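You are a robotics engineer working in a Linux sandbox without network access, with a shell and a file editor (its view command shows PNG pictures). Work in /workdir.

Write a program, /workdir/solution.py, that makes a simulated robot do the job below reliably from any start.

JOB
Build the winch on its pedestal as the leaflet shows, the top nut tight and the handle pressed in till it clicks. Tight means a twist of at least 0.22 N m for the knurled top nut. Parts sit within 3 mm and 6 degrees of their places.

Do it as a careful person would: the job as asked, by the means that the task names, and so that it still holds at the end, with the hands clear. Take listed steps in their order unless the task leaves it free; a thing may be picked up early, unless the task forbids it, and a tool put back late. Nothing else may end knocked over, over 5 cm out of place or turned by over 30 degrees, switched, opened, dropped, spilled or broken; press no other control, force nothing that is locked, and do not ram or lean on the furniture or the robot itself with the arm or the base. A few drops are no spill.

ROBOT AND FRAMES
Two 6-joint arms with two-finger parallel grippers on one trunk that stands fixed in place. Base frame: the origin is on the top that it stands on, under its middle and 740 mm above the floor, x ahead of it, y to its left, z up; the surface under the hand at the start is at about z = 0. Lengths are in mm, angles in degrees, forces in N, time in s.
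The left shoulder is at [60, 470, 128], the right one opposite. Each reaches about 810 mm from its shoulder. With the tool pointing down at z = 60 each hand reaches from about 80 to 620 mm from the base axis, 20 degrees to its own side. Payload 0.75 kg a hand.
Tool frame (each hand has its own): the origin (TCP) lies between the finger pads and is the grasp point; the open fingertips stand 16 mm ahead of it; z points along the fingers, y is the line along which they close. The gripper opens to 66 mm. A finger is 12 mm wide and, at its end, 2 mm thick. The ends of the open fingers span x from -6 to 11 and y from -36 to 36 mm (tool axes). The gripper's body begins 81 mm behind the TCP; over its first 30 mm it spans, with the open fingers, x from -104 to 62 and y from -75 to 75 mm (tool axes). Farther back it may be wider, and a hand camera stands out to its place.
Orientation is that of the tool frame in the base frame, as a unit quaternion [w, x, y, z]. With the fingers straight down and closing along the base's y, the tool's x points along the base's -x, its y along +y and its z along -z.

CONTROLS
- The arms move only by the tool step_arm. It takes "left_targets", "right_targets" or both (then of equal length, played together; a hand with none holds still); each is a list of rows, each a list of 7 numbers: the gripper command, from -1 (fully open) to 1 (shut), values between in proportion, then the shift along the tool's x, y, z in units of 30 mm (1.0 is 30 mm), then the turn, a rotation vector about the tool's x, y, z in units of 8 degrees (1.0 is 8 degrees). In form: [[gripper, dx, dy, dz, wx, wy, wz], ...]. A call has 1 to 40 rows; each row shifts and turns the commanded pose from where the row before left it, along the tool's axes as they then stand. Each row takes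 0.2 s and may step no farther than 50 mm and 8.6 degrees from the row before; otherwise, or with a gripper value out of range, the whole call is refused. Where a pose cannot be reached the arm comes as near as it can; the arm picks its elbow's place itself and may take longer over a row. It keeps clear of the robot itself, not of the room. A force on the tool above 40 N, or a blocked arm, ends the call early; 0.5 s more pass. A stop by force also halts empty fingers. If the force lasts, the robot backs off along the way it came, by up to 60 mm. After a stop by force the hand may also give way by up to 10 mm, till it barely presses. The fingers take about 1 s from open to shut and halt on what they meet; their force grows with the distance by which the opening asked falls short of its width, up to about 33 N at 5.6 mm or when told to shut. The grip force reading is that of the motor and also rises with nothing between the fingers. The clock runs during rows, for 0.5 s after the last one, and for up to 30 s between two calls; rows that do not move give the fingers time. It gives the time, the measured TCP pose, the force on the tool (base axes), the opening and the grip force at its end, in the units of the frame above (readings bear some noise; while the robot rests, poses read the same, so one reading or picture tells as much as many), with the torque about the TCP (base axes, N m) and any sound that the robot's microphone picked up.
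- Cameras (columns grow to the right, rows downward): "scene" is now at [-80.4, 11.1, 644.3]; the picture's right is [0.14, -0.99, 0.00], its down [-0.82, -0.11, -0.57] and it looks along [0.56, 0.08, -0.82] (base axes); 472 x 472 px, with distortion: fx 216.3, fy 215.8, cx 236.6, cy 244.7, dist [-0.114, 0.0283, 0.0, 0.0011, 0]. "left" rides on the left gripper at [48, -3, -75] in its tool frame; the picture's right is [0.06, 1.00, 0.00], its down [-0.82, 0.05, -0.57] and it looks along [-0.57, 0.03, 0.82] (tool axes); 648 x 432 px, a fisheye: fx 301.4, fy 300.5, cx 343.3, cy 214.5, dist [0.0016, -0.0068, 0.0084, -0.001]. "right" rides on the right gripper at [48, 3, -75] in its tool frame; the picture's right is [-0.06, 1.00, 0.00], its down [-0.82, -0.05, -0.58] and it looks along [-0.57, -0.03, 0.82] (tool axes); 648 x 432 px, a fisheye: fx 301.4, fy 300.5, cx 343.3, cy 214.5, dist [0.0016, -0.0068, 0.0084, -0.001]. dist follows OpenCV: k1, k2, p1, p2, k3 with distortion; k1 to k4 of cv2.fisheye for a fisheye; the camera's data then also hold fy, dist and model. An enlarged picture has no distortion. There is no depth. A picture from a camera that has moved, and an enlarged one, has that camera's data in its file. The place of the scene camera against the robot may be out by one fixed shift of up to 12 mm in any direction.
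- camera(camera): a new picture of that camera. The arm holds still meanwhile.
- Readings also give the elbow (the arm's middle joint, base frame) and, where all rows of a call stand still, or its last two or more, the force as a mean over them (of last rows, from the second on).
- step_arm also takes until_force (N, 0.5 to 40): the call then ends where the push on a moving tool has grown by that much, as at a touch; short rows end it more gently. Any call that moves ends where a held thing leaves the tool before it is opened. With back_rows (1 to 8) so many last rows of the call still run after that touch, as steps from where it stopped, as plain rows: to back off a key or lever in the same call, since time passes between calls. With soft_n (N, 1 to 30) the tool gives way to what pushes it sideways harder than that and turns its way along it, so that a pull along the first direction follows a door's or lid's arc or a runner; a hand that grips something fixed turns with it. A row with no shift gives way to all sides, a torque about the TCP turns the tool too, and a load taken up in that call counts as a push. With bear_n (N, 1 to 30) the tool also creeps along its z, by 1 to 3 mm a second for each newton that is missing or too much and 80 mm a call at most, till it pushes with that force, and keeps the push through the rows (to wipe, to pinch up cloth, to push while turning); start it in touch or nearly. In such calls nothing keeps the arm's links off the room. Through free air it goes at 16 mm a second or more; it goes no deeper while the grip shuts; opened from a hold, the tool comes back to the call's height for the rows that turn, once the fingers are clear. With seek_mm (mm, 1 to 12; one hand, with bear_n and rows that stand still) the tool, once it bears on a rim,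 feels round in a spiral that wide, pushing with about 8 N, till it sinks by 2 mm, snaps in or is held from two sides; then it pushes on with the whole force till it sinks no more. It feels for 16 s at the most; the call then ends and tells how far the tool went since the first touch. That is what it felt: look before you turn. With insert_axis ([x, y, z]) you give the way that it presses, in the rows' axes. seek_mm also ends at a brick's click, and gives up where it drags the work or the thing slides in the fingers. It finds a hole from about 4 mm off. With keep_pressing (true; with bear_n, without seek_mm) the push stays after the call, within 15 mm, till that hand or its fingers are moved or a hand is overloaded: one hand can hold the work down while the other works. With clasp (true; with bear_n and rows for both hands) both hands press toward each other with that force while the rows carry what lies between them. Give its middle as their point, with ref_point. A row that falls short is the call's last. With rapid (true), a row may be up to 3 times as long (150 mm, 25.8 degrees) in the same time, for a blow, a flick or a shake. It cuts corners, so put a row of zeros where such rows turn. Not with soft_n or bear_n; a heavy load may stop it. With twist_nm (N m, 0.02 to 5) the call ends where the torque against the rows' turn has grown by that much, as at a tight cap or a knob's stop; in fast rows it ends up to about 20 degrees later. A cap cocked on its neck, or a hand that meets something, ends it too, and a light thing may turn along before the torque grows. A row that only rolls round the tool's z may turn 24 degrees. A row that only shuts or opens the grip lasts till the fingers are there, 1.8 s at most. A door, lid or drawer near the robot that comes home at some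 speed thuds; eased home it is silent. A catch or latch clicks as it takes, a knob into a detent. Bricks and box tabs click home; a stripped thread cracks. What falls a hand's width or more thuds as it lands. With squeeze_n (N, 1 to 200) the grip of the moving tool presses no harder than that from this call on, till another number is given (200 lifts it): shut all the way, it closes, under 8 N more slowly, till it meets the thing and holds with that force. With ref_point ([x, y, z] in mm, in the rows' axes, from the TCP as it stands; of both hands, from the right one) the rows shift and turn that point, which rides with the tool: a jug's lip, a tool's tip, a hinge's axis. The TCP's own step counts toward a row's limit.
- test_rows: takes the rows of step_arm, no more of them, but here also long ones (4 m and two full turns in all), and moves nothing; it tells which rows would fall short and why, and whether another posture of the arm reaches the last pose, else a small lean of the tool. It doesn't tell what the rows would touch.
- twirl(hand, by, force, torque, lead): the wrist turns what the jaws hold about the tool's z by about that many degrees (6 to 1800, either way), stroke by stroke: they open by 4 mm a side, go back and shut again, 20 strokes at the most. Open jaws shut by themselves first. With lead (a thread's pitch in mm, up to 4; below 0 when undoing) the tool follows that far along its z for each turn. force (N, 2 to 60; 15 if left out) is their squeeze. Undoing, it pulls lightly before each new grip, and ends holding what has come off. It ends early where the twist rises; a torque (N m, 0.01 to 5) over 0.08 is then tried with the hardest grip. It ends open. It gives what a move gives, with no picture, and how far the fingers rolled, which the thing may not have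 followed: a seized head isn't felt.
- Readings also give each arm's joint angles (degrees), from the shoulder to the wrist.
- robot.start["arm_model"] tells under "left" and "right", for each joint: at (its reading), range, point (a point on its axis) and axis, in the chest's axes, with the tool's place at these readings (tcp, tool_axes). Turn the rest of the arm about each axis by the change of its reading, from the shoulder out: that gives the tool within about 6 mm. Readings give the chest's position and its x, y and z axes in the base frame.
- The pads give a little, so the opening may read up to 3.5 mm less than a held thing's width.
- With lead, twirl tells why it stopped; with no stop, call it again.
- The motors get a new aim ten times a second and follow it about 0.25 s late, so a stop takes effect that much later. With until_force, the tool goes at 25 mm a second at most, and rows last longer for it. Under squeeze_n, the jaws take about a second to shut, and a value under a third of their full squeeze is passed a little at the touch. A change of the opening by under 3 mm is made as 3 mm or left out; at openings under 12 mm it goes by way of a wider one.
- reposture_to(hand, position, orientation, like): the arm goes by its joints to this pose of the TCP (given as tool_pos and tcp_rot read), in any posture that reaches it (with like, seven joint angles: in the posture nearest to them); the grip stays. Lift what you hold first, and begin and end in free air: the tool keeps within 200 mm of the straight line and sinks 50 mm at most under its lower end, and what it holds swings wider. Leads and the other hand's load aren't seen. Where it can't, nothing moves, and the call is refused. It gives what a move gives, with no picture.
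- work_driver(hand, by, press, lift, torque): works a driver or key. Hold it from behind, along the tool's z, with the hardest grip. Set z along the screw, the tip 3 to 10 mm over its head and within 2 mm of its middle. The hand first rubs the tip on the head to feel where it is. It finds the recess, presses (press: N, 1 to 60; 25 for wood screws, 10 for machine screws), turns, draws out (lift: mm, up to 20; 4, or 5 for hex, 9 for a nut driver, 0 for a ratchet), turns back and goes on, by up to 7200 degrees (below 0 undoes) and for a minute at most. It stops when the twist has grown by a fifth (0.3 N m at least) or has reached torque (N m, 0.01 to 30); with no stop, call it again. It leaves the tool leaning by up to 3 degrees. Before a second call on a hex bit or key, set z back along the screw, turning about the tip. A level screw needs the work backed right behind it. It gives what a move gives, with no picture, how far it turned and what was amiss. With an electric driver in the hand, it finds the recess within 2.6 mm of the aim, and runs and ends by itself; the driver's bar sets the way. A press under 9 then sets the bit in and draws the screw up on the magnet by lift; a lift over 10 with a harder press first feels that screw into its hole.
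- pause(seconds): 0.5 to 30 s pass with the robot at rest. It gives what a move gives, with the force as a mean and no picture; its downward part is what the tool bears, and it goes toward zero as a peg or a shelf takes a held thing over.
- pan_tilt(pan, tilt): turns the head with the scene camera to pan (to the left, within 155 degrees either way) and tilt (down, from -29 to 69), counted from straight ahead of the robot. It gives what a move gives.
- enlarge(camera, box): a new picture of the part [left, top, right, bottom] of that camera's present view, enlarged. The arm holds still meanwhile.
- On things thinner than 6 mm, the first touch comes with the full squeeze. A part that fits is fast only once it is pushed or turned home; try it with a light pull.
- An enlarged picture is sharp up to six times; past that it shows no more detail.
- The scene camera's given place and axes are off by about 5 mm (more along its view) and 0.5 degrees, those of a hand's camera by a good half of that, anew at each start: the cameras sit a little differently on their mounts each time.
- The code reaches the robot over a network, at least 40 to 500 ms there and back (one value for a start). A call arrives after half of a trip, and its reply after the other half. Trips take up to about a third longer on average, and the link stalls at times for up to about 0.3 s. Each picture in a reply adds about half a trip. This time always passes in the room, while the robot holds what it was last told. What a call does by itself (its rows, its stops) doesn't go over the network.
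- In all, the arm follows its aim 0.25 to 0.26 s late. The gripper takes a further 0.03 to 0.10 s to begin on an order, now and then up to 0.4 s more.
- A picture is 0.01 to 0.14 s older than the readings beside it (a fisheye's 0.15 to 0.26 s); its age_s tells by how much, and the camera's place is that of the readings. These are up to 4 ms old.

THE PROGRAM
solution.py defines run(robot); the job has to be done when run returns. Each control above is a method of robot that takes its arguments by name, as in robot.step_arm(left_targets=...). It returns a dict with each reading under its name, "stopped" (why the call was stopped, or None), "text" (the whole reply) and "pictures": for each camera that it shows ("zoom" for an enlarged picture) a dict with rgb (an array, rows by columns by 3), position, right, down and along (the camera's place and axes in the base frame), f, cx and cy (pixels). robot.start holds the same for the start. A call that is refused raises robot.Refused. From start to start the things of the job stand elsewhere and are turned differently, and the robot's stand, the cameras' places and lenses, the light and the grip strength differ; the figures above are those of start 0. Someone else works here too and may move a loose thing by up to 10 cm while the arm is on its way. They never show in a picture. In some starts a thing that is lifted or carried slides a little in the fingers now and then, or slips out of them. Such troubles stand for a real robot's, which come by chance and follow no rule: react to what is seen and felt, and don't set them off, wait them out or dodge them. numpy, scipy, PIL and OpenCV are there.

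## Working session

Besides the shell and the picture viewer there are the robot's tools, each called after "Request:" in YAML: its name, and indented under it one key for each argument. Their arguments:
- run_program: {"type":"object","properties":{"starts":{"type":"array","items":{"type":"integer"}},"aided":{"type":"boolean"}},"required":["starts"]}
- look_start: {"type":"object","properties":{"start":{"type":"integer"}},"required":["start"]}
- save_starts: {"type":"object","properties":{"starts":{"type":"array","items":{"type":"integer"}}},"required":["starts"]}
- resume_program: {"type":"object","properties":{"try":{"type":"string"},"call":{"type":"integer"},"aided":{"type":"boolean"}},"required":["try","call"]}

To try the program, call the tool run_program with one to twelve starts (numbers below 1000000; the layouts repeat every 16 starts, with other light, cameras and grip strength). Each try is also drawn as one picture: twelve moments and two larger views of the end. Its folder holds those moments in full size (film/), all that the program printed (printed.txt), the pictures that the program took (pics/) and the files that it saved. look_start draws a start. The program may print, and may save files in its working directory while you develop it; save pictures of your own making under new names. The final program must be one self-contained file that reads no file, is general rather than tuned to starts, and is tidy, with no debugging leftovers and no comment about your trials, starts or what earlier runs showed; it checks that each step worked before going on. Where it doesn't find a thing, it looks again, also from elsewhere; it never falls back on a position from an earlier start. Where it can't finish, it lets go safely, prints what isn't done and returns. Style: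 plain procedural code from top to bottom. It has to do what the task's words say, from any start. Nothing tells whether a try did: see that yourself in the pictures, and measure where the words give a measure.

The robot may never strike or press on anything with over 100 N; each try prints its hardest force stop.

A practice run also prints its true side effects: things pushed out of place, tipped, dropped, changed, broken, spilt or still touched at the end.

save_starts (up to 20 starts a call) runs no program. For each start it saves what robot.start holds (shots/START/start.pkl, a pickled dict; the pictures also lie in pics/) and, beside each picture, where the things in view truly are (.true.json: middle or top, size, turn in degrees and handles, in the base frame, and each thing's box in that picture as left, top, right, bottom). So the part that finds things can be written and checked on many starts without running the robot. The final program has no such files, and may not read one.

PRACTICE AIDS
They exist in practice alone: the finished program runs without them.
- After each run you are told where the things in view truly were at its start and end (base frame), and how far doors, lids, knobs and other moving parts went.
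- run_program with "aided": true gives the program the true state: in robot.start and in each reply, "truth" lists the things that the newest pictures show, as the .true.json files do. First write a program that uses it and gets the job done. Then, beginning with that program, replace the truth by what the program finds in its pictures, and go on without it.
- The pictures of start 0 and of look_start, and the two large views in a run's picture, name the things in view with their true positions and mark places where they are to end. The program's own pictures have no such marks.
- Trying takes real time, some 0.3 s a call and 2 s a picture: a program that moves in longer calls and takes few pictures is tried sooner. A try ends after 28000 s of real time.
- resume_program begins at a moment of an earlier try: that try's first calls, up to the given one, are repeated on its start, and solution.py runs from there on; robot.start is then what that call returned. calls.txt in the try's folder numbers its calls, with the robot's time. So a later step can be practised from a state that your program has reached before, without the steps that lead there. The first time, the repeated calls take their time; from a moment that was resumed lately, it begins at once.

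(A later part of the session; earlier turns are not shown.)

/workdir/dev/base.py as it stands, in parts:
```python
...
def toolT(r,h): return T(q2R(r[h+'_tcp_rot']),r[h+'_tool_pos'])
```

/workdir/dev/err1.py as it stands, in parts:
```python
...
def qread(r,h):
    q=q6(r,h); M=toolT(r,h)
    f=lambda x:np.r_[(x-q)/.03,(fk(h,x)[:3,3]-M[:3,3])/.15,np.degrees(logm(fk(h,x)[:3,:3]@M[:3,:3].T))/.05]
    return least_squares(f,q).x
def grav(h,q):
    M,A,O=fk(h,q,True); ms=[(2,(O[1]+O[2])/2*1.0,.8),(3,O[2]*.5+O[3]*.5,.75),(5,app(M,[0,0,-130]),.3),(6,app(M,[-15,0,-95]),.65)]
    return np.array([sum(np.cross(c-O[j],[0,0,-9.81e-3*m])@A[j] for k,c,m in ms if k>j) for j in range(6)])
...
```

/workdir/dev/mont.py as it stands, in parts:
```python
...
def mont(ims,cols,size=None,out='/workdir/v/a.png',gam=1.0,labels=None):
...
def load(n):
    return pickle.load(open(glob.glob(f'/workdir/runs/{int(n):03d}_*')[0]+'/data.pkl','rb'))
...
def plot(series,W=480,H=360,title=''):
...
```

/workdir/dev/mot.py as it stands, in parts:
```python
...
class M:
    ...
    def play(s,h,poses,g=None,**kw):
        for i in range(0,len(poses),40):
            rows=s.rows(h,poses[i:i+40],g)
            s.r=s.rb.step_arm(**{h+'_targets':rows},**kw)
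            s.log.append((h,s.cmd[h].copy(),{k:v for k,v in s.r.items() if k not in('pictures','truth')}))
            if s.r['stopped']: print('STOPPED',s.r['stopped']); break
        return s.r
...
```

```bash
cd /workdir/dev; cat > /tmp/a.py <<'E'
import sys; sys.path.insert(0,'/workdir/dev')
from err1 import *
D=load(10)
ims=[]
for n in('far','near'):
    L=D[n+'loop']; print(n,D[n+'q'])
    ims.append(plot([(L[:,1+j],L[:,1+j]-L[:,7+j]) for j in range(3)],600,400,n+' lag vs cmd j1-3 (r,b,g)'))
    ims.append(plot([(L[:,1+j],L[:,1+j]-L[:,7+j]) for j in range(3,6)],600,400,n+' j4-6'))
    for k in('d1','d2','d3'):
        L=D[n+k]; e=L[:,1:7]-L[:,7:13]; print(k,e.mean(0),e.std(0))
    L=D[n+'step']; print(np.c_[L[:,0],L[:,1:7]-L[:,7:13]][:12])
mont(ims,2)
E
python /tmp/a.py
```

```text
far [22.11 14.57 82.98 35.31 82.61 87.37]
d1 [-0.06 -1.05 -0.54  0.28 -0.11 -0.03] [0.07 0.14 0.17 0.07 0.16 0.1 ]
d2 [ 0.14 -1.02 -0.5   0.19 -0.    0.1 ] [0.1  0.13 0.21 0.09 0.2  0.12]
d3 [-0.02 -1.16 -0.33  0.39 -0.32 -0.14] [0.12 0.14 0.15 0.04 0.11 0.11]
[[151.6   -0.2   -0.61  -0.02   0.66   0.24  -0.19]
 [152.5   -0.2   -0.68  -0.01   0.57   0.22  -0.17]
 [153.4   -0.2   -0.69  -0.02   0.58   0.22  -0.16]
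 [154.2   -0.19  -0.69  -0.04   0.56   0.23  -0.2 ]
 [155.2    0.52  -1.59  -0.13   0.37  -0.15   0.72]
 [156.1    0.48  -1.59  -0.13   0.38  -0.14   0.71]
 [157.     0.47  -1.55  -0.15   0.39  -0.13   0.7 ]
 [157.8    0.47  -1.55  -0.15   0.39  -0.13   0.7 ]
 [158.7   -0.14  -1.55  -0.28   0.35   0.02   0.29]
 [159.6   -0.15  -1.55  -0.27   0.41  -0.1    0.29]
 [160.5   -0.15  -1.57  -0.21   0.42  -0.12   0.28]
 [161.4   -0.14  -1.56  -0.2    0.42  -0.12   0.28]]
near [ 26.57 -15.55 119.66  -0.    75.9  -33.43]
d1 [-0.05 -0.63 -0.24  0.09 -0.3  -0.01] [0.12 0.11 0.07 0.08 0.09 0.11]
d2 [ 0.01 -0.54 -0.21  0.09 -0.33  0.1 ] [0.17 0.14 0.15 0.07 0.15 0.19]
d3 [-0.04 -0.6  -0.21  0.08 -0.22  0.1 ] [0.13 0.11 0.14 0.08 0.15 0.16]
[[320.2   -0.36  -0.79  -0.54  -0.17  -0.27  -0.14]
 [321.1   -0.27  -0.8   -0.48  -0.08  -0.29   0.05]
 [322.    -0.26  -0.78  -0.47  -0.08  -0.28   0.05]
 [322.9   -0.26  -0.72  -0.48  -0.08  -0.27   0.05]
 [323.9    0.17  -0.7    0.57  -0.09  -0.86   0.23]
 [324.8    0.12  -0.71   0.34   0.01  -0.66   0.17]
 [325.7    0.12  -0.69   0.28   0.01  -0.64   0.17]
 [326.6    0.12  -0.68   0.26   0.01  -0.65   0.17]
 [327.4   -0.07   0.04   0.28   0.14  -0.24   0.22]
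 [328.4   -0.12  -0.01   0.1    0.13  -0.25   0.14]
 [329.2   -0.11  -0.01   0.08   0.13  -0.25   0.14]
 [330.1   -0.11  -0.01   0.07   0.1   -0.25   0.14]]
```

View /workdir/v/a.png

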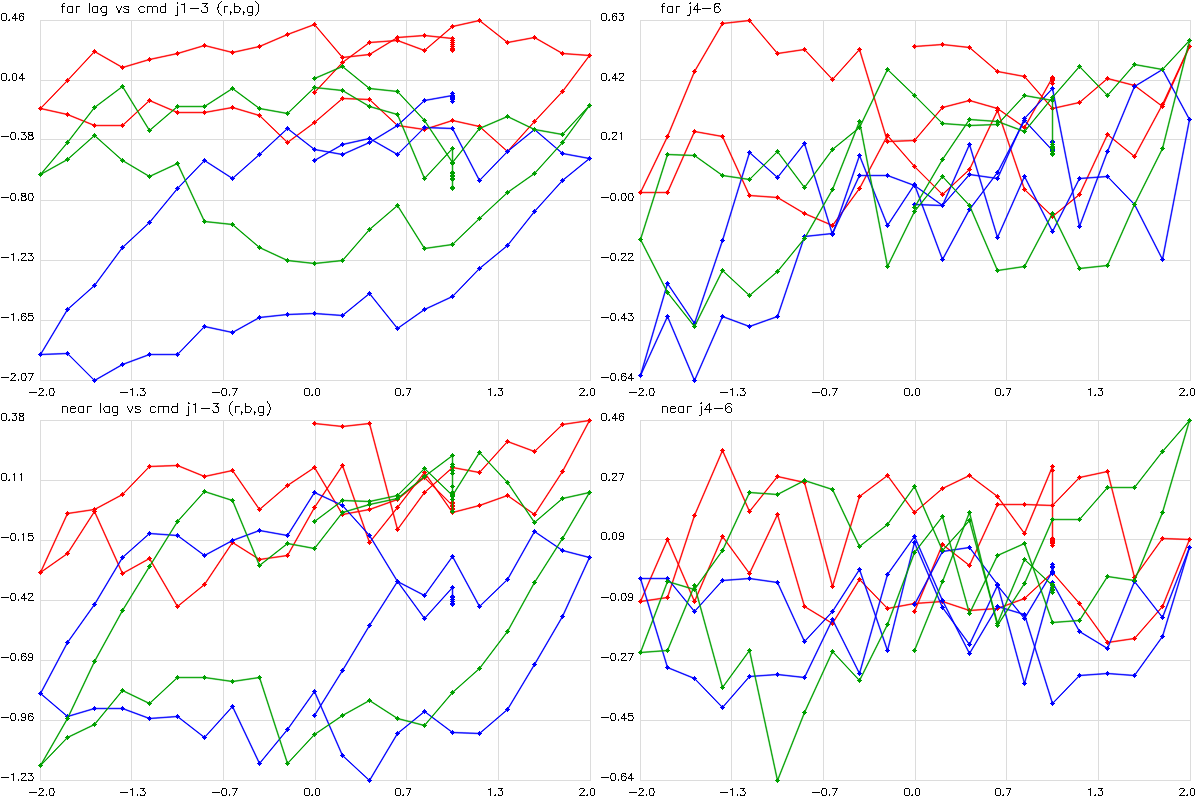

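```bash
cd /workdir; cat > solution.py <<'E'
import sys; sys.path.insert(0,'/workdir/dev')
from err1 import *
def run(robot):
    m=M(robot); h='left'; out={}
    P=T(ori(-110,35),[420,200,200])
    m.jgo(h,P); q0=ik(h,P)[0]
    def go(Q):
        m.play(h,[fk(h,q) for q in Q]); return np.r_[m.r['time_s'],Q[-1]-q0,qread(m.r,h)-q0,m.r[h+'_force']]
    for j in (0,1,4):
        L=[]; e=np.eye(6)[j]
        for rep in range(2):
            go([q0-2*e]); go([q0-1*e])
            for a in np.arange(0,1.5,.05): L.append(go([q0+a*e]))
        out[j]=np.array(L)
    pickle.dump(out,open('data.pkl','wb'))
E
```

```text
(no output)
```

Request:
run_program:
  starts: [0]
  aided: true

```text
start 0: the program ran to its end; ended at 174 s after 193 calls; force stops 0; side effects: none; picture: runs/011_start0/film.png
truly, at the start (base frame, mm): gear pin middle [648.0, -153.0, 15.0], turned 21.0 degrees; gear middle [524.0, 147.0, 6.0], turned 44.0 degrees; gear pin middle [369.0, -113.0, 15.0], turned 104.0 degrees; gear middle [314.0, -210.0, 6.0], turned 86.0 degrees; pawl middle [565.0, -144.0, 7.0], turned -152.0 degrees; pawl middle [433.0, -264.0, 7.0], turned 112.0 degrees; pawl middle [327.0, -155.0, 7.0], turned 128.0 degrees; pawl middle [283.0, -126.0, 7.0], turned -9.0 degrees; drum washer middle [495.0, -204.0, 15.0], turned -90.0 degrees; roller cage middle [386.0, -222.0, 12.0], turned -104.0 degrees; roller cage middle [632.0, -267.0, 12.0], turned -73.0 degrees; spacer middle [305.0, -289.0, 5.0], turned -46.0 degrees; drum middle [402.0, 284.0, 50.0], turned -89.0 degrees; deep jaw middle [340.0, 459.0, 17.0], turned 14.0 degrees; stripper ring middle [502.0, 48.0, 5.0], turned -38.0 degrees; flat jaw middle [272.0, 290.0, 8.0], turned 169.0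 degrees
truly, at the end (base frame, mm): gear pin middle [648.0, -153.0, 15.0], turned 21.0 degrees; gear middle [524.0, 147.0, 6.0], turned 44.0 degrees; gear pin middle [369.0, -113.0, 15.0], turned 104.0 degrees; gear middle [314.0, -210.0, 6.0], turned 86.0 degrees; pawl middle [565.0, -144.0, 7.0], turned -152.0 degrees; pawl middle [433.0, -264.0, 7.0], turned 112.0 degrees; pawl middle [327.0, -155.0, 7.0], turned 128.0 degrees; pawl middle [283.0, -126.0, 7.0], turned -9.0 degrees; drum washer middle [495.0, -204.0, 15.0], turned -90.0 degrees; roller cage middle [386.0, -222.0, 12.0], turned -104.0 degrees; roller cage middle [632.0, -267.0, 12.0], turned -73.0 degrees; spacer middle [305.0, -289.0, 5.0], turned -46.0 degrees; drum middle [402.0, 284.0, 50.0], turned -89.0 degrees; deep jaw middle [340.0, 459.0, 17.0], turned 14.0 degrees; stripper ring middle [502.0, 48.0, 5.0], turned -38.0 degrees; flat jaw middle [272.0, 290.0, 8.0], turned 169.0 degrees
```

```bash
cd /workdir/dev; cat > /tmp/a.py <<'E'
import sys; sys.path.insert(0,'/workdir/dev')
from err1 import *
D=load(11)
ims=[]
for j in (0,1,4):
    L=D[j]
    ims.append(plot([(L[s,1+j],L[s,7+j]) for s in (slice(0,30),slice(30,60))],420,330,'read vs cmd j%d'%j))
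for j in (0,1,4):
    L=D[j]
    ims.append(plot([(np.arange(60),L[:,7+k]-L[0,7+k]) for k in range(6) if k!=j],420,330,'others j%d'%j))
mont(ims,3)
E
python /tmp/a.py
```

```text
(no output)
```

View /workdir/v/a.png

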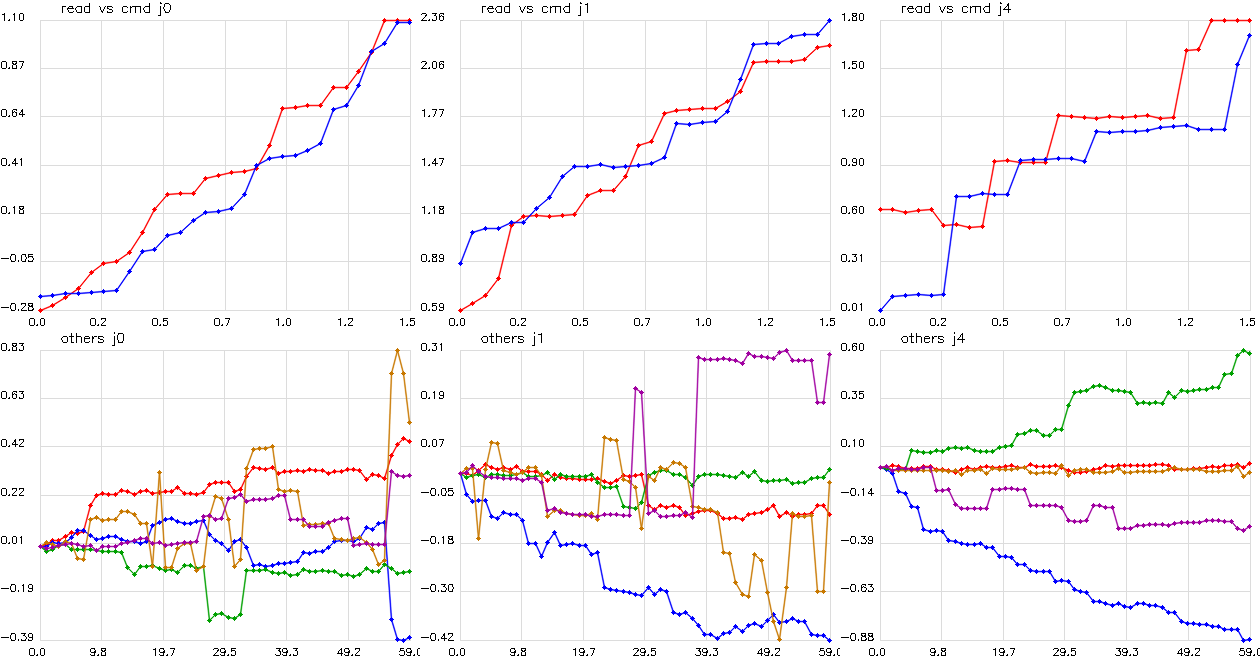

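```bash
cd /workdir; ls runs/008_start2 | head; cat runs/008_start2/solution.py 2>/dev/null
python - <<'E'
import json,numpy as np,glob
for s in range(16):
    th={}
    for f in glob.glob(f'/workdir/shots/{s}/pics/*.true.json'):
        for t in json.load(open(f))['things']: th[(t['name'],tuple(t['centre']))]=t
    w=[t for t in th.values() if t['name']=='drum washer'][0]
    p=np.array(w['centre'][:2])+[-115,304]
    print(s,p,round(np.hypot(*(p-[60,470]))),round(np.hypot(*(p-[60,-470]))),sorted({t['name'] for t in th.values()}-{'gear','gear pin','pawl','drum washer','roller cage','spacer','drum','deep jaw','flat jaw','stripper ring'}),set(k for t in th.values() for k in t)-{'name','centre','size','yaw','tilt','foot_top_z','box'})
E
```

```text
calls.txt
data.pkl
film
film.png
pics
printed.txt
solution.py
import sys; sys.path.insert(0,'/workdir/dev')
from trk import *
def run(robot):
    m=M(robot); rng=np.random.default_rng(1)
    tr={t['name']:t for t in robot.start['truth']}
    ped=np.round((np.array(tr['drum washer']['centre'])+[-115,304,0]-[330,0,0])/50)*50+[330,0,0]; ped[2]=0; print(ped)
    obs=[(ped[0],ped[1],20,190),(0,0,2000,120)]+[(ped[0]+335,ped[1]+y,90,270) for y in range(-200,220,50)]+[(-60,0,70,700)]
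    out=[]
    def shot(h,tag):
        p=m.pic(h); C=T(p=-ped)@camT(p)
        C1,s=coarse(p,C,ped_edges(C[:3,3]),45); C1,i1=track(p,C1,ped_edges,(6,4,3))
        E=ped_edges(C1[:3,3]); U=proj(p,E[:,:3],C1); lo=np.clip(U.min(0)-8,0,[640,424]); hi=np.clip(U.max(0)+8,20,[647,431])
        z=m.pic(h,[*lo,*hi]); C2,i2=track(z,C1@inv(camT(p))@camT(z),ped_edges,(10,6,4,3,3))
        out.append(dict(h=h,tag=tag,r=p['r'],cmd=m.cmd[h].copy(),Cr=camT(z),C=T(p=ped)@C2,C1=T(p=ped)@C1,i1=i1,i2=i2,s=s))
        print(h,tag,round(s,2),i2['n'],round(i2['inl'],2),np.degrees(logm(C2[:3,:3]@camT(z)[:3,:3].T)),C2[:3,3]+ped-camT(z)[:3,3])
        m.pics=[]
    for h,o in (('left','right'),('right','left')):
        m.jgo(o,T(DOWN,[250,-SG[o]*520,300])); m.jgo(h,T(DOWN,[280,-SG[h]*250,330]))
        q=ik(h,m.cmd[h])[0]; k=0
        while k<45:
            X=rng.uniform([50,-400,160],[600,400,380])
            if X[1]*SG[h]>200: continue
            P=T(ori(rng.uniform(-180,180),rng.uniform(-45,45))@Rx(rng.normal()*8),X)
            s=ik(h,P)
            if not s or margin(s[0])<5 or s[0][4]<20: continue
            c=app(inv(P@XC[h]),ped+[0,0,50]); d=np.linalg.norm(c)
            if d>450 or c[2]<0 or abs(np.degrees(np.arctan2(c[0],c[2])))>15 or abs(np.degrees(np.arctan2(c[1],c[2])))>25: continue
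            Q=jpath(h,q,s[0])
            if np.abs(q-s[0]).max()>200 or min(clearance(h,fk(h,x),x,obs) for x in Q)<25: continue
            q=s[0]; m.play(h,[fk(h,x) for x in Q]+[P]*4); shot(h,'a'); k+=1
            if k%9==0:
                for sg in (1,-1):
                    for Q in (jpath(h,q,q+sg*np.array([2,1.5,-2,4,4,4])),jpath(h,q+sg*np.array([2,1.5,-2,4,4,4]),q)):
                        m.play(h,[fk(h,x) for x in Q]+[fk(h,Q[-1])]*4)
                    shot(h,'rep%d'%sg)
        m.go(h,T(m.cmd[h][:3,:3],m.cmd[h][:3,3]+[0,0,30]))
    pickle.dump(dict(out=out,log=m.log,ped=ped),open('data.pkl','wb'))
0 [380. 100.] 489 654 [] set()
1 [330.  50.] 499 586 [] set()
2 [330. -50.] 586 499 [] set()
3 [380.   0.] 569 569 ['feeder arm'] set()
4 [380. 200.] 419 742 [] set()
5 [380.   0.] 569 569 ['feeder arm'] set()
6 [330.  50.] 499 586 ['feeder arm'] set()
7 [327. 151.] 416 676 [] set()
8 [379. 118.] 475 669 [] set()
9 [280. 100.] 430 611 [] set()
10 [380. 100.] 489 654 ['feeder arm'] set()
11 [330. 150.] 419 676 [] set()
12 [330. 100.] 458 631 [] set()
13 [327.  47.] 500 582 [] set()
14 [380.   0.] 569 569 [] set()
15 [380.   0.] 569 569 [] set()
```

```bash
cd /workdir/dev; cat lag1.py; cat > /tmp/a.py <<'E'
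import sys; sys.path.insert(0,'/workdir/dev')
from err1 import *
for s in (2,0,7):
    D=pickle.load(open(f'/workdir/runs/008_start{s}/data.pkl','rb'))
    for h in('left','right'):
        L=[l for l in D['log'] if l[0]==h]
        C=[];Q=[]
        for l in L:
            q=q6(l[2],h); c=min(ik(h,l[1]),key=lambda x:abs(x-q).sum()); C.append(c); Q.append(min(ik(h,toolT(l[2],h)),key=lambda x:abs(x-q).sum()))
        C=np.array(C);Q=np.array(Q); d=np.sign(np.diff(C,axis=0)); ok=abs(np.diff(C,axis=0))>1.4; lag=(C-Q)[1:]; G=np.array([grav(h,q) for q in Q])[1:]
        o=[]
        for j in range(6):
            k=ok[:,j]&(abs(lag).max(1)<3)
            A=np.c_[G[k,j],d[k,j],d[k,j]*abs(G[k,j])]; x=np.linalg.solve(A.T@A+np.diag([.1,0,.3]),A.T@lag[k,j]); o.append(np.r_[x,np.std(lag[k,j]-A@x)])
        print(s,h,*o)
print(abs(G).mean(0))
E
python /tmp/a.py
```

```text
from err1 import *
for s in (2,0,7):
    D=pickle.load(open(f'../runs/008_start{s}/data.pkl','rb'))
    for h in ('left','right'):
        L=[l for l in D['log'] if l[0]==h]
        qm=np.array([qread(l[2],h) for l in L]); qc=np.array([min(ik(h,l[1]),key=lambda x:abs(x-q).sum()) for l,q in zip(L,qm)])
        G=np.array([grav(h,q) for q in qm])[1:]; d=np.diff(qc,axis=0); e=(qc-qm)[1:]
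        print(s,h)
        for j in range(6):
            k=(abs(d[:,j])>1.2)&(abs(e).max(1)<3)
            A=np.c_[np.ones(k.sum()),np.sign(d[k,j]),G[k,j],np.sign(d[k,j])*abs(G[k,j])]
            o=least_squares(lambda x:np.r_[A@x-e[k,j],x*.01],np.zeros(4),loss='soft_l1',f_scale=.03)
            print('   j',j,'c,sgn,g,sgn*g',o.x.round(3),'res',(1.48*np.median(abs(o.fun))).round(3),'g range',G[:,j].min().round(2),G[:,j].max().round(2))
2 left [0.   0.26 0.   0.16] [-0.15  0.33  0.03  0.27] [-0.11 -1.14  0.37  0.54] [-0.45  0.14  0.09  0.18] [-0.47  0.04  0.12  0.31] [0.37 0.28 0.01 0.25]
2 right [0.   0.21 0.   0.17] [-0.13  0.14  0.08  0.22] [-0.19  0.78 -0.05  0.36] [-0.47  0.1   0.24  0.17] [-0.39  0.14 -0.01  0.24] [0.79 0.25 0.03 0.26]
0 left [0.   0.16 0.   0.23] [-0.12  0.03  0.09  0.32] [-0.29  0.13  0.12  0.55] [-0.63  0.1   0.23  0.16] [-0.15  0.13 -0.27  0.31] [ 0.07  0.27 -0.02  0.34]
0 right [0.   0.22 0.   0.2 ] [-0.13  0.1   0.08  0.36] [-0.18  1.   -0.13  0.68] [-0.76  0.1   0.11  0.18] [-0.48  0.22 -0.27  0.4 ] [-0.07  0.26  0.12  0.29]
7 left [0.   0.22 0.   0.16] [-0.16  0.04  0.08  0.26] [-0.16  0.45 -0.03  0.44] [-0.65  0.04  0.18  0.17] [-0.24  0.07  0.01  0.24] [0.06 0.33 0.07 0.24]
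7 right [0.   0.16 0.   0.2 ] [-0.13  0.45  0.03  0.41] [-0.23 -0.97  0.37  0.67] [-0.3   0.14  0.08  0.21] [0.15 0.   0.63 0.4 ] [ 0.58  0.33 -0.02  0.26]
[0.   7.4  4.01 0.23 0.21 0.01]
```

```bash
mkdir -p /workdir/src; cd /workdir/src
cat > 10_geometry.py <<'E'
# ---------------------------------------------------------------- geometry
# Poses are 4 x 4 matrices (or stacks of them), lengths mm, angles degrees.

def about(axis, degrees):
    """The turn about the x, y or z axis (0, 1, 2)."""
    a = np.radians(degrees)
    i, j = (axis + 1) % 3, (axis + 2) % 3
    m = np.zeros(np.shape(a) + (4, 4))
    m[..., axis, axis] = m[..., 3, 3] = 1
    m[..., i, i] = m[..., j, j] = np.cos(a)
    m[..., j, i], m[..., i, j] = np.sin(a), -np.sin(a)
    return m


def shift(x, y, z):
    m = np.tile(np.eye(4), np.broadcast(x, y, z).shape + (1, 1))
    m[..., 0, 3], m[..., 1, 3], m[..., 2, 3] = x, y, z
    return m


def pose(six):
    """The pose of a shift and a rotation vector."""
    m = np.eye(4)
    m[:3, 3] = six[:3]
    m[:3, :3] = cv2.Rodrigues(np.radians(np.asarray(six[3:], float)))[0]
    return m


def six_of(m):
    return np.r_[m[:3, 3], Rotation.from_matrix(m[:3, :3]).as_rotvec(degrees=True)]


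def carry(m, points):
    """Points taken through a pose."""
    points = np.asarray(points, float)
    moved = points @ np.swapaxes(m[..., :3, :3], -1, -2)
    return moved + (m[..., :3, 3] if points.ndim == 1 else m[..., None, :3, 3])


def nudged(m, six, point=(0, 0, 0)):
    """A pose shifted, and turned about a point of its own, along the outer axes."""
    centre = carry(m, point)
    return shift(*centre) @ pose(six) @ shift(*-centre) @ m


def gap(a, b, point=(0, 0, 0)):
    """The nudge that takes pose a to pose b."""
    return np.r_[carry(b, point) - carry(a, point), six_of(b @ inv(a))[3:]]


def wrap(degrees):
    return (degrees + 180) % 360 - 180


def heading(v):
    return np.degrees(np.arctan2(v[..., 1], v[..., 0]))


def lean_of(m):
    """How far a pose's z axis is from upright."""
    return np.degrees(np.arccos(np.clip(m[..., 2, 2], -1, 1)))


def slopes(function, x, step=0.01):
    """A function's value and its derivatives."""
    value = function(x)
    return value, np.stack([(function(x + d) - value) / step for d in step * np.eye(len(x))], -1)


E
cat > 20_arm.py <<'E'
# ---------------------------------------------------------------- the arms' kinematics

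def chain(h, q):
    """The elbow, wrist and tool frames at joint angles q."""
    q = np.asarray(q, float)
    s = TURN_SIGN[h]
    elbow = shift(*SHOULDER[h]) @ about(2, s * q[..., 0]) @ about(1, q[..., 1]) @ shift(*UPPER_ARM)
    wrist = elbow @ about(1, q[..., 2]) @ shift(0, 0, FOREARM)
    tool = wrist @ about(2, s * q[..., 3]) @ about(1, q[..., 4]) @ about(2, s * q[..., 5])
    return elbow, wrist, tool @ shift(0, 0, HAND_LENGTH)


def solve_chain(h, tool):
    """The joint angles of a tool frame; not-a-number beyond the reach."""
    s = TURN_SIGN[h]
    w = tool[..., :3, 3] - HAND_LENGTH * tool[..., :3, 2] - SHOULDER[h]
    upper, offset = norm(UPPER_ARM), np.degrees(np.arctan2(UPPER_ARM[0], UPPER_ARM[2]))
    d = norm(w, axis=-1)
    with np.errstate(invalid='ignore'):
        at_shoulder = np.degrees(np.arccos((upper ** 2 + d ** 2 - FOREARM ** 2) / (2 * upper * d)))
        at_elbow = np.degrees(np.arccos((upper ** 2 + FOREARM ** 2 - d ** 2) / (2 * upper * FOREARM)))
    lift = np.degrees(np.arccos(w[..., 2] / d)) - at_shoulder - offset
    bend = 180 - at_elbow + offset
    m = about(1, -lift - bend) @ about(2, -heading(w)) @ tool
    return np.stack([s * heading(w), lift, bend, s * heading(m[..., :2, 2]), lean_of(m),
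                     s * heading(m[..., 2, :2] * [-1, 1])], -1)


def camera_pose(h, q, errors=None):
    """Where a hand's camera truly is at the joint readings q."""
    e = ARM[h]['errors'] if errors is None else errors
    return shift(*e[6:9]) @ chain(h, q + e[:6])[2] @ ARM[h]['mount'] @ pose(e[9:])


def hand_pose(h, q=None):
    """Where the fingers truly are, now or at the joint readings q."""
    return camera_pose(h, ARM[h]['q'] if q is None else q) @ inv(ARM[h]['eye'])


def joints_for(h, hand):
    """The joint readings at which the fingers truly are at this pose."""
    e = ARM[h]['errors']
    tool = shift(*-e[6:9]) @ hand @ ARM[h]['eye'] @ inv(ARM[h]['mount'] @ pose(e[9:]))
    return solve_chain(h, tool) - e[:6]


def joint_room(q):
    """The degrees left to the nearest joint limit; below zero where out of reach."""
    return np.nan_to_num(np.minimum(q - JOINT_RANGE[0], JOINT_RANGE[1] - q).min(-1), nan=-90)


def droop(h, q):
    """How far each joint's command lies from its reading at rest, and the friction's play about that."""
    elbow, _, tool = chain(h, q)
    reach = norm(carry(tool, (0, 0, -110))[:2] - SHOULDER[h][:2])
    inner = (elbow[:2, 3] - SHOULDER[h][:2]) @ about(2, TURN_SIGN[h] * q[0])[:2, 0]
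    shoulder_sag, elbow_sag = 0.0022 * reach + 0.0012 * inner, 0.0027 * abs(reach - inner)
    return (np.array([0, -shoulder_sag, -elbow_sag, 0, 0, 0]),
            np.array([0.2, 0.1 + 0.5 * shoulder_sag, 0.1 + 0.45 * elbow_sag, 0.13, 0.12, 0.25]))


# ---------------------------------------------------------------- moving

def take_readings(reply):
    for h, arm in ARM.items():
        tool = shift(*reply[h + '_tool_pos'])
        tool[:3, :3] = Rotation.from_quat(np.roll(reply[h + '_tcp_rot'], -1)).as_matrix()
        arm['q'] = solve_chain(h, tool)
        if joint_room(arm['q']) < -20:
            arm['q'] = np.delete(reply[h + '_joint angles'], 2)
        arm['tool'] = tool
        arm['width'] = reply[h + '_grip_width']
        arm['reply'] = reply  #D


def play(h, aims, **options):
    """Commands a list of joint angles, one a row. Returns why the arm stopped, or None."""
    arm = ARM[h]
    for first in range(0, len(aims), 40):
        part = [arm['aim']] + list(aims[first:first + 40])
        tools = chain(h, part)[2]
        steps = [six_of(inv(a) @ b) / [30, 30, 30, 8, 8, 8] for a, b in zip(tools, tools[1:])]
        rows = [[arm['grip']] + np.where(abs(step) < 1e-9, 0, step).tolist() for step in steps]
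        reply = JOB['robot'].step_arm(**{h + '_targets': rows}, **options)
        arm['aim'] = part[-1]
        take_readings(reply)
        note_call(h, reply)  #D
        if reply['stopped']:
            arm['aim'], arm['adrift'] = arm['q'] + arm['sag'], True
            return reply['stopped']
    return None


def spaced(h, way, pace=1.0):
    """Rows along a way of joint angles, each within what a row may step."""
    way = np.array(way)
    fine = np.vstack([way[:1]] + [np.linspace(a, b, 13)[1:] for a, b in zip(way, way[1:])])
    tools = chain(h, fine)[2]
    far = norm(np.diff(tools[:, :3, 3], axis=0), axis=1)
    turned = np.degrees(norm(np.diff(tools[:, :3, :3], axis=0), axis=(1, 2))) / np.sqrt(2)
    cost = np.max([far / 42, turned / 7.5, abs(np.diff(fine, axis=0)).max(1) / 12], 0) / pace
    total = np.r_[0, np.cumsum(cost + 1e-9)]
    marks = np.linspace(0, total[-1], int(total[-1]) + 2)[1:]
    return list(np.stack([np.interp(marks, total, column) for column in fine.T], 1))


def follow(h, way, pace=1.0, wait=1):
    """Leads the joints' readings along a way, allowing for sag and friction."""
    arm = ARM[h]
    own_sag = arm['sag'] - droop(h, arm['q'])[0]
    aims, last = [arm['aim']], arm['q']
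    for q in way:
        sag, slack = droop(h, q)
        aims.append(q + sag + own_sag + slack * np.clip((q - last) / 0.3, -1, 1))
        last = q
    rows = spaced(h, aims, pace)
    stopped = play(h, rows + rows[-1:] * wait)
    sag, slack = droop(h, arm['q'])
    lag = arm['aim'] - arm['q']
    arm['sag'] = sag + own_sag * 0.5 if stopped else np.clip(sag + own_sag, lag - slack, lag + slack)
    return stopped


def line(h, start, goal):
    """The joint readings along a straight move of the hand."""
    change = gap(start, goal)
    count = 1 + int(max(norm(change[:3]) / 12, norm(change[3:]) / 5))
    return joints_for(h, np.array([nudged(start, change * k / count) for k in range(1, count + 1)]))


def glide(h, goal, pace=0.5, wait=1):
    way = line(h, hand_pose(h), goal)
    if joint_room(way).min() < -3:
        raise Trouble('the %s arm cannot reach' % h)
    return follow(h, way, pace, wait)


def creep(h, goal, point, tolerance):
    """One small correction toward a hand pose. Friction and the motors' jitter make every joint that moves
    miss a little, so only those move that are worth it; the others are aimed at the middle of their play."""
    arm = ARM[h]
    q = arm['q']
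    slack = droop(h, q)[1]
    miss, effect = slopes(lambda x: gap(goal, hand_pose(h, x), point) / tolerance, q)
    best = None
    for moving in JOINT_SETS:
        part = effect * moving
        change = -np.linalg.solve(part.T @ part + 0.3 * np.eye(6), part.T @ miss)
        cost = norm(miss + effect @ change) ** 2 + norm(part * JITTER) ** 2
        if best is None or cost < best[0]:
            best = cost, change
    change = best[1]
    aim = q + change + arm['sag'] + slack * np.sign(change.round(4))
    stopped = play(h, spaced(h, [arm['aim'], aim], 0.25))
    lag, moved = arm['aim'] - arm['q'], arm['q'] - q
    edge = lag - slack * np.sign(moved)
    arm['sag'] = np.where(abs(moved) > 0.08, 0.5 * (arm['sag'] + edge), arm['sag'])
    arm['sag'] = np.clip(arm['sag'], lag - slack, lag + slack)
    return stopped


def settle(h, goal, point=(0, 0, 0), across=0.5, up=1.0, turn=0.8, tries=12):
    """Brings a point of the hand to its place at this pose. Tells whether it got within the tolerances."""
    tolerance = np.array([across, across, up, turn, turn, turn])
    for attempt in range(tries + 1):
        miss = gap(goal, hand_pose(h), point) / tolerance
        note_settle(h, attempt, miss * tolerance)  #D
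        if max(norm(miss[:2]), abs(miss[2:]).max()) < 1 + 0.6 * attempt / tries:
            return True
        if attempt == tries or creep(h, goal, point, tolerance):
            return False


def set_fingers(h, width, **options):
    """Opens the fingers to a width; at 0 they shut on what is between them."""
    arm = ARM[h]
    arm['grip'] = float(np.clip(1 - width / 33, -1, 1))
    play(h, [arm['aim']] * 2, **options)


def reposture(h, q):
    """Goes by the robot's own joint move, after which the commanded pose is known exactly."""
    tool = chain(h, q)[2]
    take_readings(JOB['robot'].reposture_to(
        hand=h, position=tool[:3, 3].tolist(), like=np.insert(q, 2, 0).tolist(),
        orientation=np.roll(Rotation.from_matrix(tool[:3, :3]).as_quat(), 1).tolist()))
    ARM[h].update(aim=np.array(q, float), adrift=False)


E
cat > 30_paths.py <<'E'
# ---------------------------------------------------------------- keeping clear
# An obstacle is an upright rounded block: x, y, turn, half length, half width, rounding, top.

def block(x, y, radius, top, turn=0, length=0, width=0):
    return [x, y, turn, length, width, radius, top]


def hand_balls(width):
    """Balls (x, y, z, radius) that stand for a gripper with its fingers this far apart."""
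    balls = []
    for z in (16, 10, 3, -5, -14, -24, -34, -45):
        k = (16 - z) / 61
        for x in np.linspace(-4 - 22 * k, 9 + 20 * k, 3 + int(4 * k)):
            balls += [(x, s * (width / 2 + t), z, 0) for s in (-1, 1) for t in (0, 2.5 + 21.5 * k)]
    balls += [(x, s * (width / 2 + t), -58, 0) for x in (-19, 0, 19) for s in (-1, 1) for t in (0, 12, 24)]
    balls += [(x, y, z, 0) for x, z in ((19, -70), (0, -70), (-19, -70), (30, -94), (-30, -94))
              for y in np.linspace(-75, 75, 13)]
    balls += [(x, y, z, 0) for x, z in ((-87, -90), (-95, -93), (-104, -113), (-68, -130), (-70, -97), (-50, -100))
              for y in (-22, -7, 7, 22)]
    balls += [(x, y, z, 0) for x, z in ((54, -70), (63, -83), (50, -93), (41, -80)) for y in (-11, 0, 11)]
    balls += [(0, y, -115, 33) for y in (-15, 15)] + [(0, 0, z, 36) for z in (-145, -175, -200, -225)]
    return np.array(balls, float)


def distances(balls, obstacles):
    """How far each ball is from the nearest obstacle."""
    o = np.array(obstacles, float).reshape(-1, 7)
    flat = balls.reshape(-1, 4)
    near = flat[:, 2] - flat[:, 3]
    for x, y, turn, length, width, radius, top in o:
        size = np.hypot(length, width) + radius + 80
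        k = np.flatnonzero((abs(flat[:, 0] - x) < size) & (abs(flat[:, 1] - y) < size) & (flat[:, 2] < top + 80))
        local = abs((flat[k, :2] - (x, y)) @ about(2, turn)[:2, :2])
        side = norm(np.maximum(local - (length, width), 0), axis=1) - radius
        above = flat[k, 2] - top
        apart = np.where((side > 0) & (above > 0), np.hypot(side, above), np.maximum(side, above))
        near[k] = np.minimum(near[k], apart - flat[k, 3])
    return near.reshape(balls.shape[:-1])


def arm_balls(h, q, width, load=None):
    """The balls of a hand, of what it holds and of its forearm, at a stack of joint readings."""
    own = hand_balls(width) if load is None else np.vstack([hand_balls(width), load])
    elbow, wrist, _ = chain(h, q + ARM[h]['errors'][:6])
    forearm = np.stack([elbow[:, :3, 3] * k + wrist[:, :3, 3] * (1 - k) for k in np.linspace(0.15, 1, 6)], 1)
    centres = np.concatenate([carry(hand_pose(h, q), own[:, :3]), forearm + ARM[h]['errors'][6:9]], 1)
    radii = np.broadcast_to(np.r_[own[:, 3], [42] * 6], centres.shape[:2])
    return np.dstack([centres, radii])


def clearance(h, q, width, obstacles, load=None, tips=0):
    """The least distance of an arm from the obstacles, the top and the other arm, for a stack of joint readings.
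    The fingers' ends count as so much (tips) farther off."""
    q = np.atleast_2d(q)
    clear = np.full(len(q), -99.0)
    ok = joint_room(q) > -10
    if ok.any():
        balls = arm_balls(h, q[ok], width, load)
        apart = distances(balls, obstacles)
        own = hand_balls(width)
        apart[:, :len(own)] += tips * np.clip((own[:, 2] + 20) / 30, 0, 1)
        other = OTHER[h]
        theirs = arm_balls(other, ARM[other]['q'][None], ARM[other]['width'], ARM[other]['load'])[0]
        theirs = np.vstack([theirs[theirs[:, 3] > 0], theirs[::5]])
        mine = np.concatenate([balls[:, ::4], balls[:, -12:]], 1)
        between = cdist(mine[..., :3].reshape(-1, 3), theirs[:, :3]) - theirs[:, 3] - mine[..., 3].reshape(-1, 1)
        clear[ok] = np.minimum(apart.min(1), between.reshape(len(mine), -1).min(1) - 20)
    return clear


def risen(h, q, height):
    """A way straight up by this height, drawn in toward the shoulder where the arm's reach ends."""
    start = hand_pose(h, q)
    inward = SHOULDER[h][:2] - start[:2, 3]
    way, drawn = [], 0
    for up in np.linspace(0, height, 2 + int(height / 20))[1:]:
        pulls = drawn + np.arange(0, 45, 4.0)
        x, y = np.outer(inward / norm(inward), pulls)
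        options = joints_for(h, shift(x, y, up) @ start)
        good = (joint_room(options) > min(1, joint_room(q) - 1)) & (abs(options - q).max(1) < 90)
        if not good.any():
            break
        q, drawn = options[good.argmax()], pulls[good.argmax()]
        way.append(q)
    return way


def route(h, goal, obstacles):
    """A clear way to the joint readings goal: up, across and down, no higher than it needs to be."""
    arm = ARM[h]
    ends = np.array([arm['q'], goal])
    low = [hand_pose(h, q)[2, 3] for q in ends]
    at_ends = clearance(h, ends, arm['width'], obstacles, arm['load'])
    best = None
    for via in ([], [MIDDLE_POSTURE]):
        for level in (0, 70, 110, 150, 190, 230, 270, 310, 350, 400):
            up, down = (risen(h, q, level - z) if level > z + 5 else [] for q, z in zip(ends, low))
            knots = [(up or [ends[0]])[-1]] + via + [(down or [ends[1]])[-1]]
            across = [q for a, b in zip(knots, knots[1:]) for q in np.linspace(a, b, 3 + int(abs(b - a).max() / 2.5))[1:]]
            way = np.array(up + across + down[-2::-1] + [goal] * bool(down))
            hands = hand_pose(h, way)[:, :3, 3]
            wanted = np.minimum(28, np.min([clear - 2 + 0.25 * norm(hands - hand_pose(h, q)[:3, 3], axis=1)
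                                            for q, clear in zip(ends, at_ends)], 0))
            spare = (clearance(h, way, arm['width'], obstacles, arm['load']) - wanted).min()
            if spare >= 0:
                return way
            if best is None or spare > best[0]:
                best = spare, way
    if best[0] < -14:
        raise Trouble('no clear way for the %s arm' % h)
    return best[1]


def travel(h, goal, wait=2):
    """Takes an arm through free air to the joint readings goal."""
    arm = ARM[h]
    if arm['adrift']:
        reposture(h, arm['aim'])
    stopped = follow(h, route(h, goal, all_obstacles()), 0.7 if arm['load'] is not None else 1.0, wait)
    if stopped:
        raise Trouble('the %s arm was stopped on its way: %s' % (h, stopped))


def park(h):
    if abs(ARM[h]['q'] - PARK_POSTURE).max() > 5:
        travel(h, PARK_POSTURE, 0)


E
cat > 40_vision.py <<'E'
# ---------------------------------------------------------------- cameras

def given_pose(picture):
    m = shift(*picture['position'])
    u, _, v = np.linalg.svd(np.array([picture['right'], picture['down'], picture['along']], float).T)
    m[:3, :3] = u @ v
    return m


def project(picture, points):
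    """The pixels of points given in the camera's own frame."""
    x, y, z = points[..., 0], points[..., 1], points[..., 2]
    k = picture.get('dist')
    if picture.get('model') == 'fisheye':
        r = np.hypot(x, y) + 1e-9
        angle = np.arctan2(r, z)
        scale = angle * np.polyval([k[3], k[2], k[1], k[0], 1], angle ** 2) / r
        u, v = x * scale, y * scale
    else:
        u, v = x / np.maximum(z, 1e-3), y / np.maximum(z, 1e-3)
        if k is not None:
            r2 = np.minimum(u * u + v * v, 4)
            scale = np.polyval([k[4], k[1], k[0], 1], r2)
            u, v = (u * scale + 2 * k[2] * u * v + k[3] * (r2 + 2 * u * u),
                    v * scale + 2 * k[3] * u * v + k[2] * (r2 + 2 * v * v))
    return np.stack([picture['f'] * u + picture['cx'], picture.get('fy', picture['f']) * v + picture['cy']], -1)


def pixels(picture, points):
    """The pixels of points of the room."""
    return project(picture, carry(inv(picture['pose']), points))


def snap(camera, points=None, margin=10):
    """A new picture; with points (in the camera's own frame), an enlarged one that takes them in."""
    if points is None:
        reply = JOB['robot'].camera(camera=camera)
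    else:
        whole = JOB['lens'][camera]
        size = np.array(whole['rgb'].shape[1::-1])
        spots = np.clip(project(whole, np.asarray(points, float)), 0, size)
        half = np.clip(np.ptp(spots, axis=0).max() / 2 + margin, 40, size.min() / 2)
        middle = np.clip((spots.min(0) + spots.max(0)) / 2, half, size - half)
        reply = JOB['robot'].enlarge(camera=camera, box=[int(v) for v in np.r_[middle - half, middle + half]])
    picture = dict(next(iter(reply['pictures'].values())), camera=camera)
    if camera in ARM:
        q = solve_chain(camera, given_pose(picture) @ inv(ARM[camera]['mount']))
        if joint_room(q) > -20:
            ARM[camera]['q'] = q
        picture.update(q=ARM[camera]['q'], width=ARM[camera]['width'], pose=camera_pose(camera, ARM[camera]['q']))
    else:
        picture['pose'] = JOB['head_error'] @ given_pose(picture)
    note_picture(picture, reply)  #D
    return picture


def sample(image, spots):
    spots = spots.astype(np.float32)
    return cv2.remap(image, spots[..., 0], spots[..., 1], cv2.INTER_LINEAR, borderMode=cv2.BORDER_REPLICATE)


def tones(picture):
    """Log brightness and two colour differences, in which an edge is as strong in shade as in light."""
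    if 'tones' not in picture:
        level = np.log(cv2.GaussianBlur(picture['rgb'].astype(np.float32), (0, 0), 1.0) + 4) / 2
        picture['tones'] = np.dstack([level.mean(2), 1.5 * (level[..., 0] - level[..., 1]), level[..., 1] - level[..., 2]])
    return picture['tones']


# ---------------------------------------------------------------- fitting a thing's edges to pictures
# Edges are rows of a point and the direction of the edge there, in the thing's own frame.

def circle(radius, z, centre=(0, 0), count=40):
    a = (np.arange(count) + 0.5) * 2 * np.pi / count
    return np.c_[centre[0] + radius * np.cos(a), centre[1] + radius * np.sin(a), np.full(count, z),
                 -np.sin(a), np.cos(a), np.zeros(count)]


def segment(a, b, count=8):
    a, b = np.array(a, float), np.array(b, float)
    return np.c_[a + (np.arange(count)[:, None] + 0.5) / count * (b - a), np.tile((b - a) / norm(b - a), (count, 1))]


def polygon(corners, z, spacing=1.5):
    corners = np.c_[corners, np.full(len(corners), z)]
    return np.vstack([segment(a, b, 1 + int(norm(b - a) / spacing)) for a, b in zip(corners, np.roll(corners, -1, 0))])


def flanks(radius, low, high, eye, centre=(0, 0), count=10):
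    """The two outlines of an upright cylinder, seen from the eye."""
    towards = eye[:2] - centre
    spread = np.degrees(np.arccos(min(radius / (norm(towards) + 1e-9), 1)))
    feet = [centre + radius * about(2, heading(towards) + s * spread)[:2, 0] for s in (-1, 1)]
    return np.vstack([segment([*foot, low], [*foot, high], count) for foot in feet])


def behind(points, eye, radius, low, high, centre=(0, 0)):
    """Which points an upright cylinder hides from the eye."""
    ray, start = eye - points[:, :3], points[:, :2] - centre
    a, b = (ray[:, :2] ** 2).sum(1) + 1e-9, (start * ray[:, :2]).sum(1)
    square = b * b - a * ((start ** 2).sum(1) - radius ** 2)
    root = np.sqrt(np.maximum(square, 0))
    levels = np.sort((np.array([low, high]) - points[:, 2:3]) / (ray[:, 2:] + 1e-9), axis=1)
    enter = np.maximum(np.maximum((-b - root) / a, levels[:, 0]), 0)
    return (square > 0) & (np.minimum(np.minimum((root - b) / a, levels[:, 1]), 1) > enter)


def edge_pixels(picture, seen, edges):
    """Where edges lie in a picture, and their normals; seen is the thing's pose in the camera's frame."""
    spots = project(picture, carry(seen, edges[:, :3]))
    along = project(picture, carry(seen, edges[:, :3] + 0.1 * edges[:, 3:6])) - spots
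    along /= norm(along, axis=1, keepdims=True) + 1e-12
    return spots, along[:, ::-1] * [-1, 1]


def uncovered(picture, spots, border=4):
    """Which pixels lie in the picture and are not behind the camera's own fingers."""
    height, width = picture['rgb'].shape[:2]
    inside = ((spots > border) & (spots < (width - border - 1, height - border - 1))).all(-1)
    if 'fingers' not in picture:
        picture['fingers'] = finger_mask(picture)
    return inside & (picture['fingers'][np.clip(spots[..., 1], 0, height - 1).astype(int),
                                        np.clip(spots[..., 0], 0, width - 1).astype(int)] == 0)


def nearest_edges(picture, spots, normals, reach):
    """How far along each normal the likeliest edge of the picture lies, and its strength."""
    steps = np.arange(-reach - 2, reach + 3.0)
    across = spots[:, None] + steps[:, None] * normals[:, None]
    strip = sum(sample(tones(picture), across + k * normals[:, None, ::-1] * [-1, 1]) for k in (-2, 0, 2)) / 3
    slope = norm(strip[:, 2:] - strip[:, :-2], axis=2) / 2
    peaks = (slope[:, 1:-1] >= slope[:, 2:]) & (slope[:, 1:-1] > slope[:, :-2])
    score = peaks * np.sqrt(slope[:, 1:-1]) * np.exp(-(steps[2:-2] / reach) ** 2)
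    rows, best = np.arange(len(spots)), score.argmax(1) + 1
    before, top, after = slope[rows, best - 1], slope[rows, best], slope[rows, best + 1]
    offset = steps[best + 1] + np.clip(0.5 * (before - after) / (before - 2 * top + after - 1e-12), -0.5, 0.5)
    return offset, top * (score.max(1) > 0)


def fit_edges(pictures, edges_from, seen_in, x, spread, reaches=(10, 6, 4, 3), prior=None):
    """Fits the numbers x so that a thing's edges lie on those of the pictures. seen_in(x, picture) is the thing's
    pose in the camera's frame, edges_from(eye, picture) its visible edges, spread how far x may be from the prior.
    Returns x, the share of the visible edges that were met, their number, and what the pictures tell about x."""
    x = np.array(x, float)
    prior = x.copy() if prior is None else prior
    stiffness = np.diag(1 / np.asarray(spread, float) ** 2)
    for reach in reaches:
        misses, effects, count = [np.zeros(0)], [np.zeros((0, len(x)))], 0
        for picture in pictures:
            seen = seen_in(x, picture)
            edges = edges_from(inv(seen)[:3, 3], picture)
            spots, normals = edge_pixels(picture, seen, edges)
            keep = uncovered(picture, spots)
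            if not keep.any():
                continue
            edges, spots, normals = edges[keep], spots[keep], normals[keep]
            offset, strength = nearest_edges(picture, spots, normals, reach)
            effect = slopes(lambda y: (project(picture, carry(seen_in(y, picture), edges[:, :3])) * normals).sum(1), x)[1]
            misses.append(-offset[strength > FAINTEST_EDGE])
            effects.append(effect[strength > FAINTEST_EDGE])
            count += len(edges)
        miss, effect, change = np.concatenate(misses), np.vstack(effects), np.zeros(len(x))
        for scale in np.linspace(reach / 2, reach / 5, 8):
            weight = 1 / (1 + ((miss + effect @ change) / scale) ** 2) ** 2
            told = effect.T @ (effect * weight[:, None])
            change = -np.linalg.solve(told + stiffness, effect.T @ (weight * miss) + stiffness @ (x - prior))
        x += change
    return x, (abs(miss + effect @ change) < 1.2).sum() / max(count, 1), count, told


def slide_to_match(picture, guesses, edges, reach):
    """Of some guesses at a thing's pose in the camera's frame, the one that matches the picture best when it is
    slid by up to reach pixels. Returns its index, the slide and the match."""
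    shrink = max(1.0, reach / 30)
    key = ('ridges', round(shrink, 1))
    shrink = key[1]
    if key not in picture:
        small = cv2.resize(tones(picture), None, fx=1 / shrink, fy=1 / shrink, interpolation=cv2.INTER_AREA)
        small = cv2.GaussianBlur(small, (0, 0), 1.0)
        free = uncovered(picture, (np.dstack(np.meshgrid(*map(np.arange, small.shape[1::-1]))) + 0.5) * shrink)
        gx, gy = cv2.Sobel(small, -1, 1, 0) / 8, cv2.Sobel(small, -1, 0, 1) / 8
        picture[key] = []
        for a in np.arange(8) * np.pi / 8:
            ridge = norm(gx * np.float32(np.cos(a)) + gy * np.float32(np.sin(a)), axis=2)
            ridge /= ridge + 0.02
            picture[key].append(np.pad((ridge - cv2.GaussianBlur(ridge, (0, 0), 6)) * free, 70))
    ridges, r = picture[key], int(reach / shrink) + 1
    best = None
    for index, seen in enumerate(guesses):
        spots, normals = edge_pixels(picture, seen, edges)
        match = np.zeros((2 * r + 1, 2 * r + 1), np.float32)
        corners = np.round((spots + 0.5) / shrink - 0.5).astype(int) + 70 - r
        for (u, v), k in zip(corners, np.round(heading(normals) / 22.5).astype(int) % 8):
            if 0 <= u < ridges[k].shape[1] - 2 * r and 0 <= v < ridges[k].shape[0] - 2 * r:
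                match += ridges[k][v:v + 2 * r + 1, u:u + 2 * r + 1]
        v, u = np.unravel_index(match.argmax(), match.shape)
        if best is None or match[v, u] / len(edges) > best[2]:
            best = index, np.array([u - r, v - r]) * shrink, match[v, u] / len(edges)
    return best


E
python - <<'E'
import pickle
d=pickle.load(open('/workdir/shots/0/start.pkl','rb'))
for c,p in d['pictures'].items(): print(c,{k:v for k,v in p.items() if k!='rgb'})
print(d['left_tcp_rot'],d['left_tool_pos'])
D=pickle.load(open('/workdir/runs/007_start2/data.pkl','rb')); p=D['pics'][29]; print({k:v for k,v in p.items() if k not in('rgb','r','truth','cmd')})
E
```

```text
scene {'position': array([-80.4,  11.1, 644.3]), 'right': array([ 0.1382, -0.9904,  0.    ]), 'down': array([-0.8156, -0.1138, -0.5673]), 'along': array([ 0.5618,  0.0784, -0.8235]), 'f': 216.3, 'cx': 236.6, 'cy': 244.7, 'fy': 215.8, 'dist': array([-0.114 ,  0.0283,  0.    ,  0.0011,  0.    ]), 'model': 'radial', 'age_s': 0.032}
right {'position': array([ 210.6, -126.9,  370.7]), 'right': array([ 0.0532,  0.9984, -0.0173]), 'down': array([ 0.823, -0.034,  0.567]), 'along': array([ 0.5655, -0.0445, -0.8235]), 'f': 301.4, 'cx': 343.3, 'cy': 214.5, 'fy': 300.5, 'dist': array([ 0.0016, -0.0068,  0.0084, -0.001 ]), 'model': 'fisheye', 'age_s': 0.234}
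left {'position': array([214.3, 121.5, 370.5]), 'right': array([-0.0563,  0.9983,  0.0198]), 'down': array([0.8227, 0.0351, 0.5674]), 'along': array([ 0.5657,  0.0482, -0.8232]), 'f': 301.4, 'cx': 343.3, 'cy': 214.5, 'fy': 300.5, 'dist': array([ 0.0016, -0.0068,  0.0084, -0.001 ]), 'model': 'fisheye', 'age_s': 0.202}
[-0.005, 0.002, 1.0, 0.01] [261.1, 125.1, 294.9]
{'position': array([ 138.8, -284.3,  180.3]), 'right': array([ 0.8627, -0.5057, -0.0042]), 'down': array([-0.5056, -0.8626, -0.0118]), 'along': array([ 0.0023,  0.0123, -0.9999]), 'f': 1474.0, 'cx': 335.7, 'cy': 342.3, 'age_s': 0.204, 'cam': 'right', 'tag': 'cage -90 89', 'box': [np.float64(276.96772393415677), np.float64(147.25382984474865), np.float64(405.0853709929803), np.float64(275.3714769035722)]}
```

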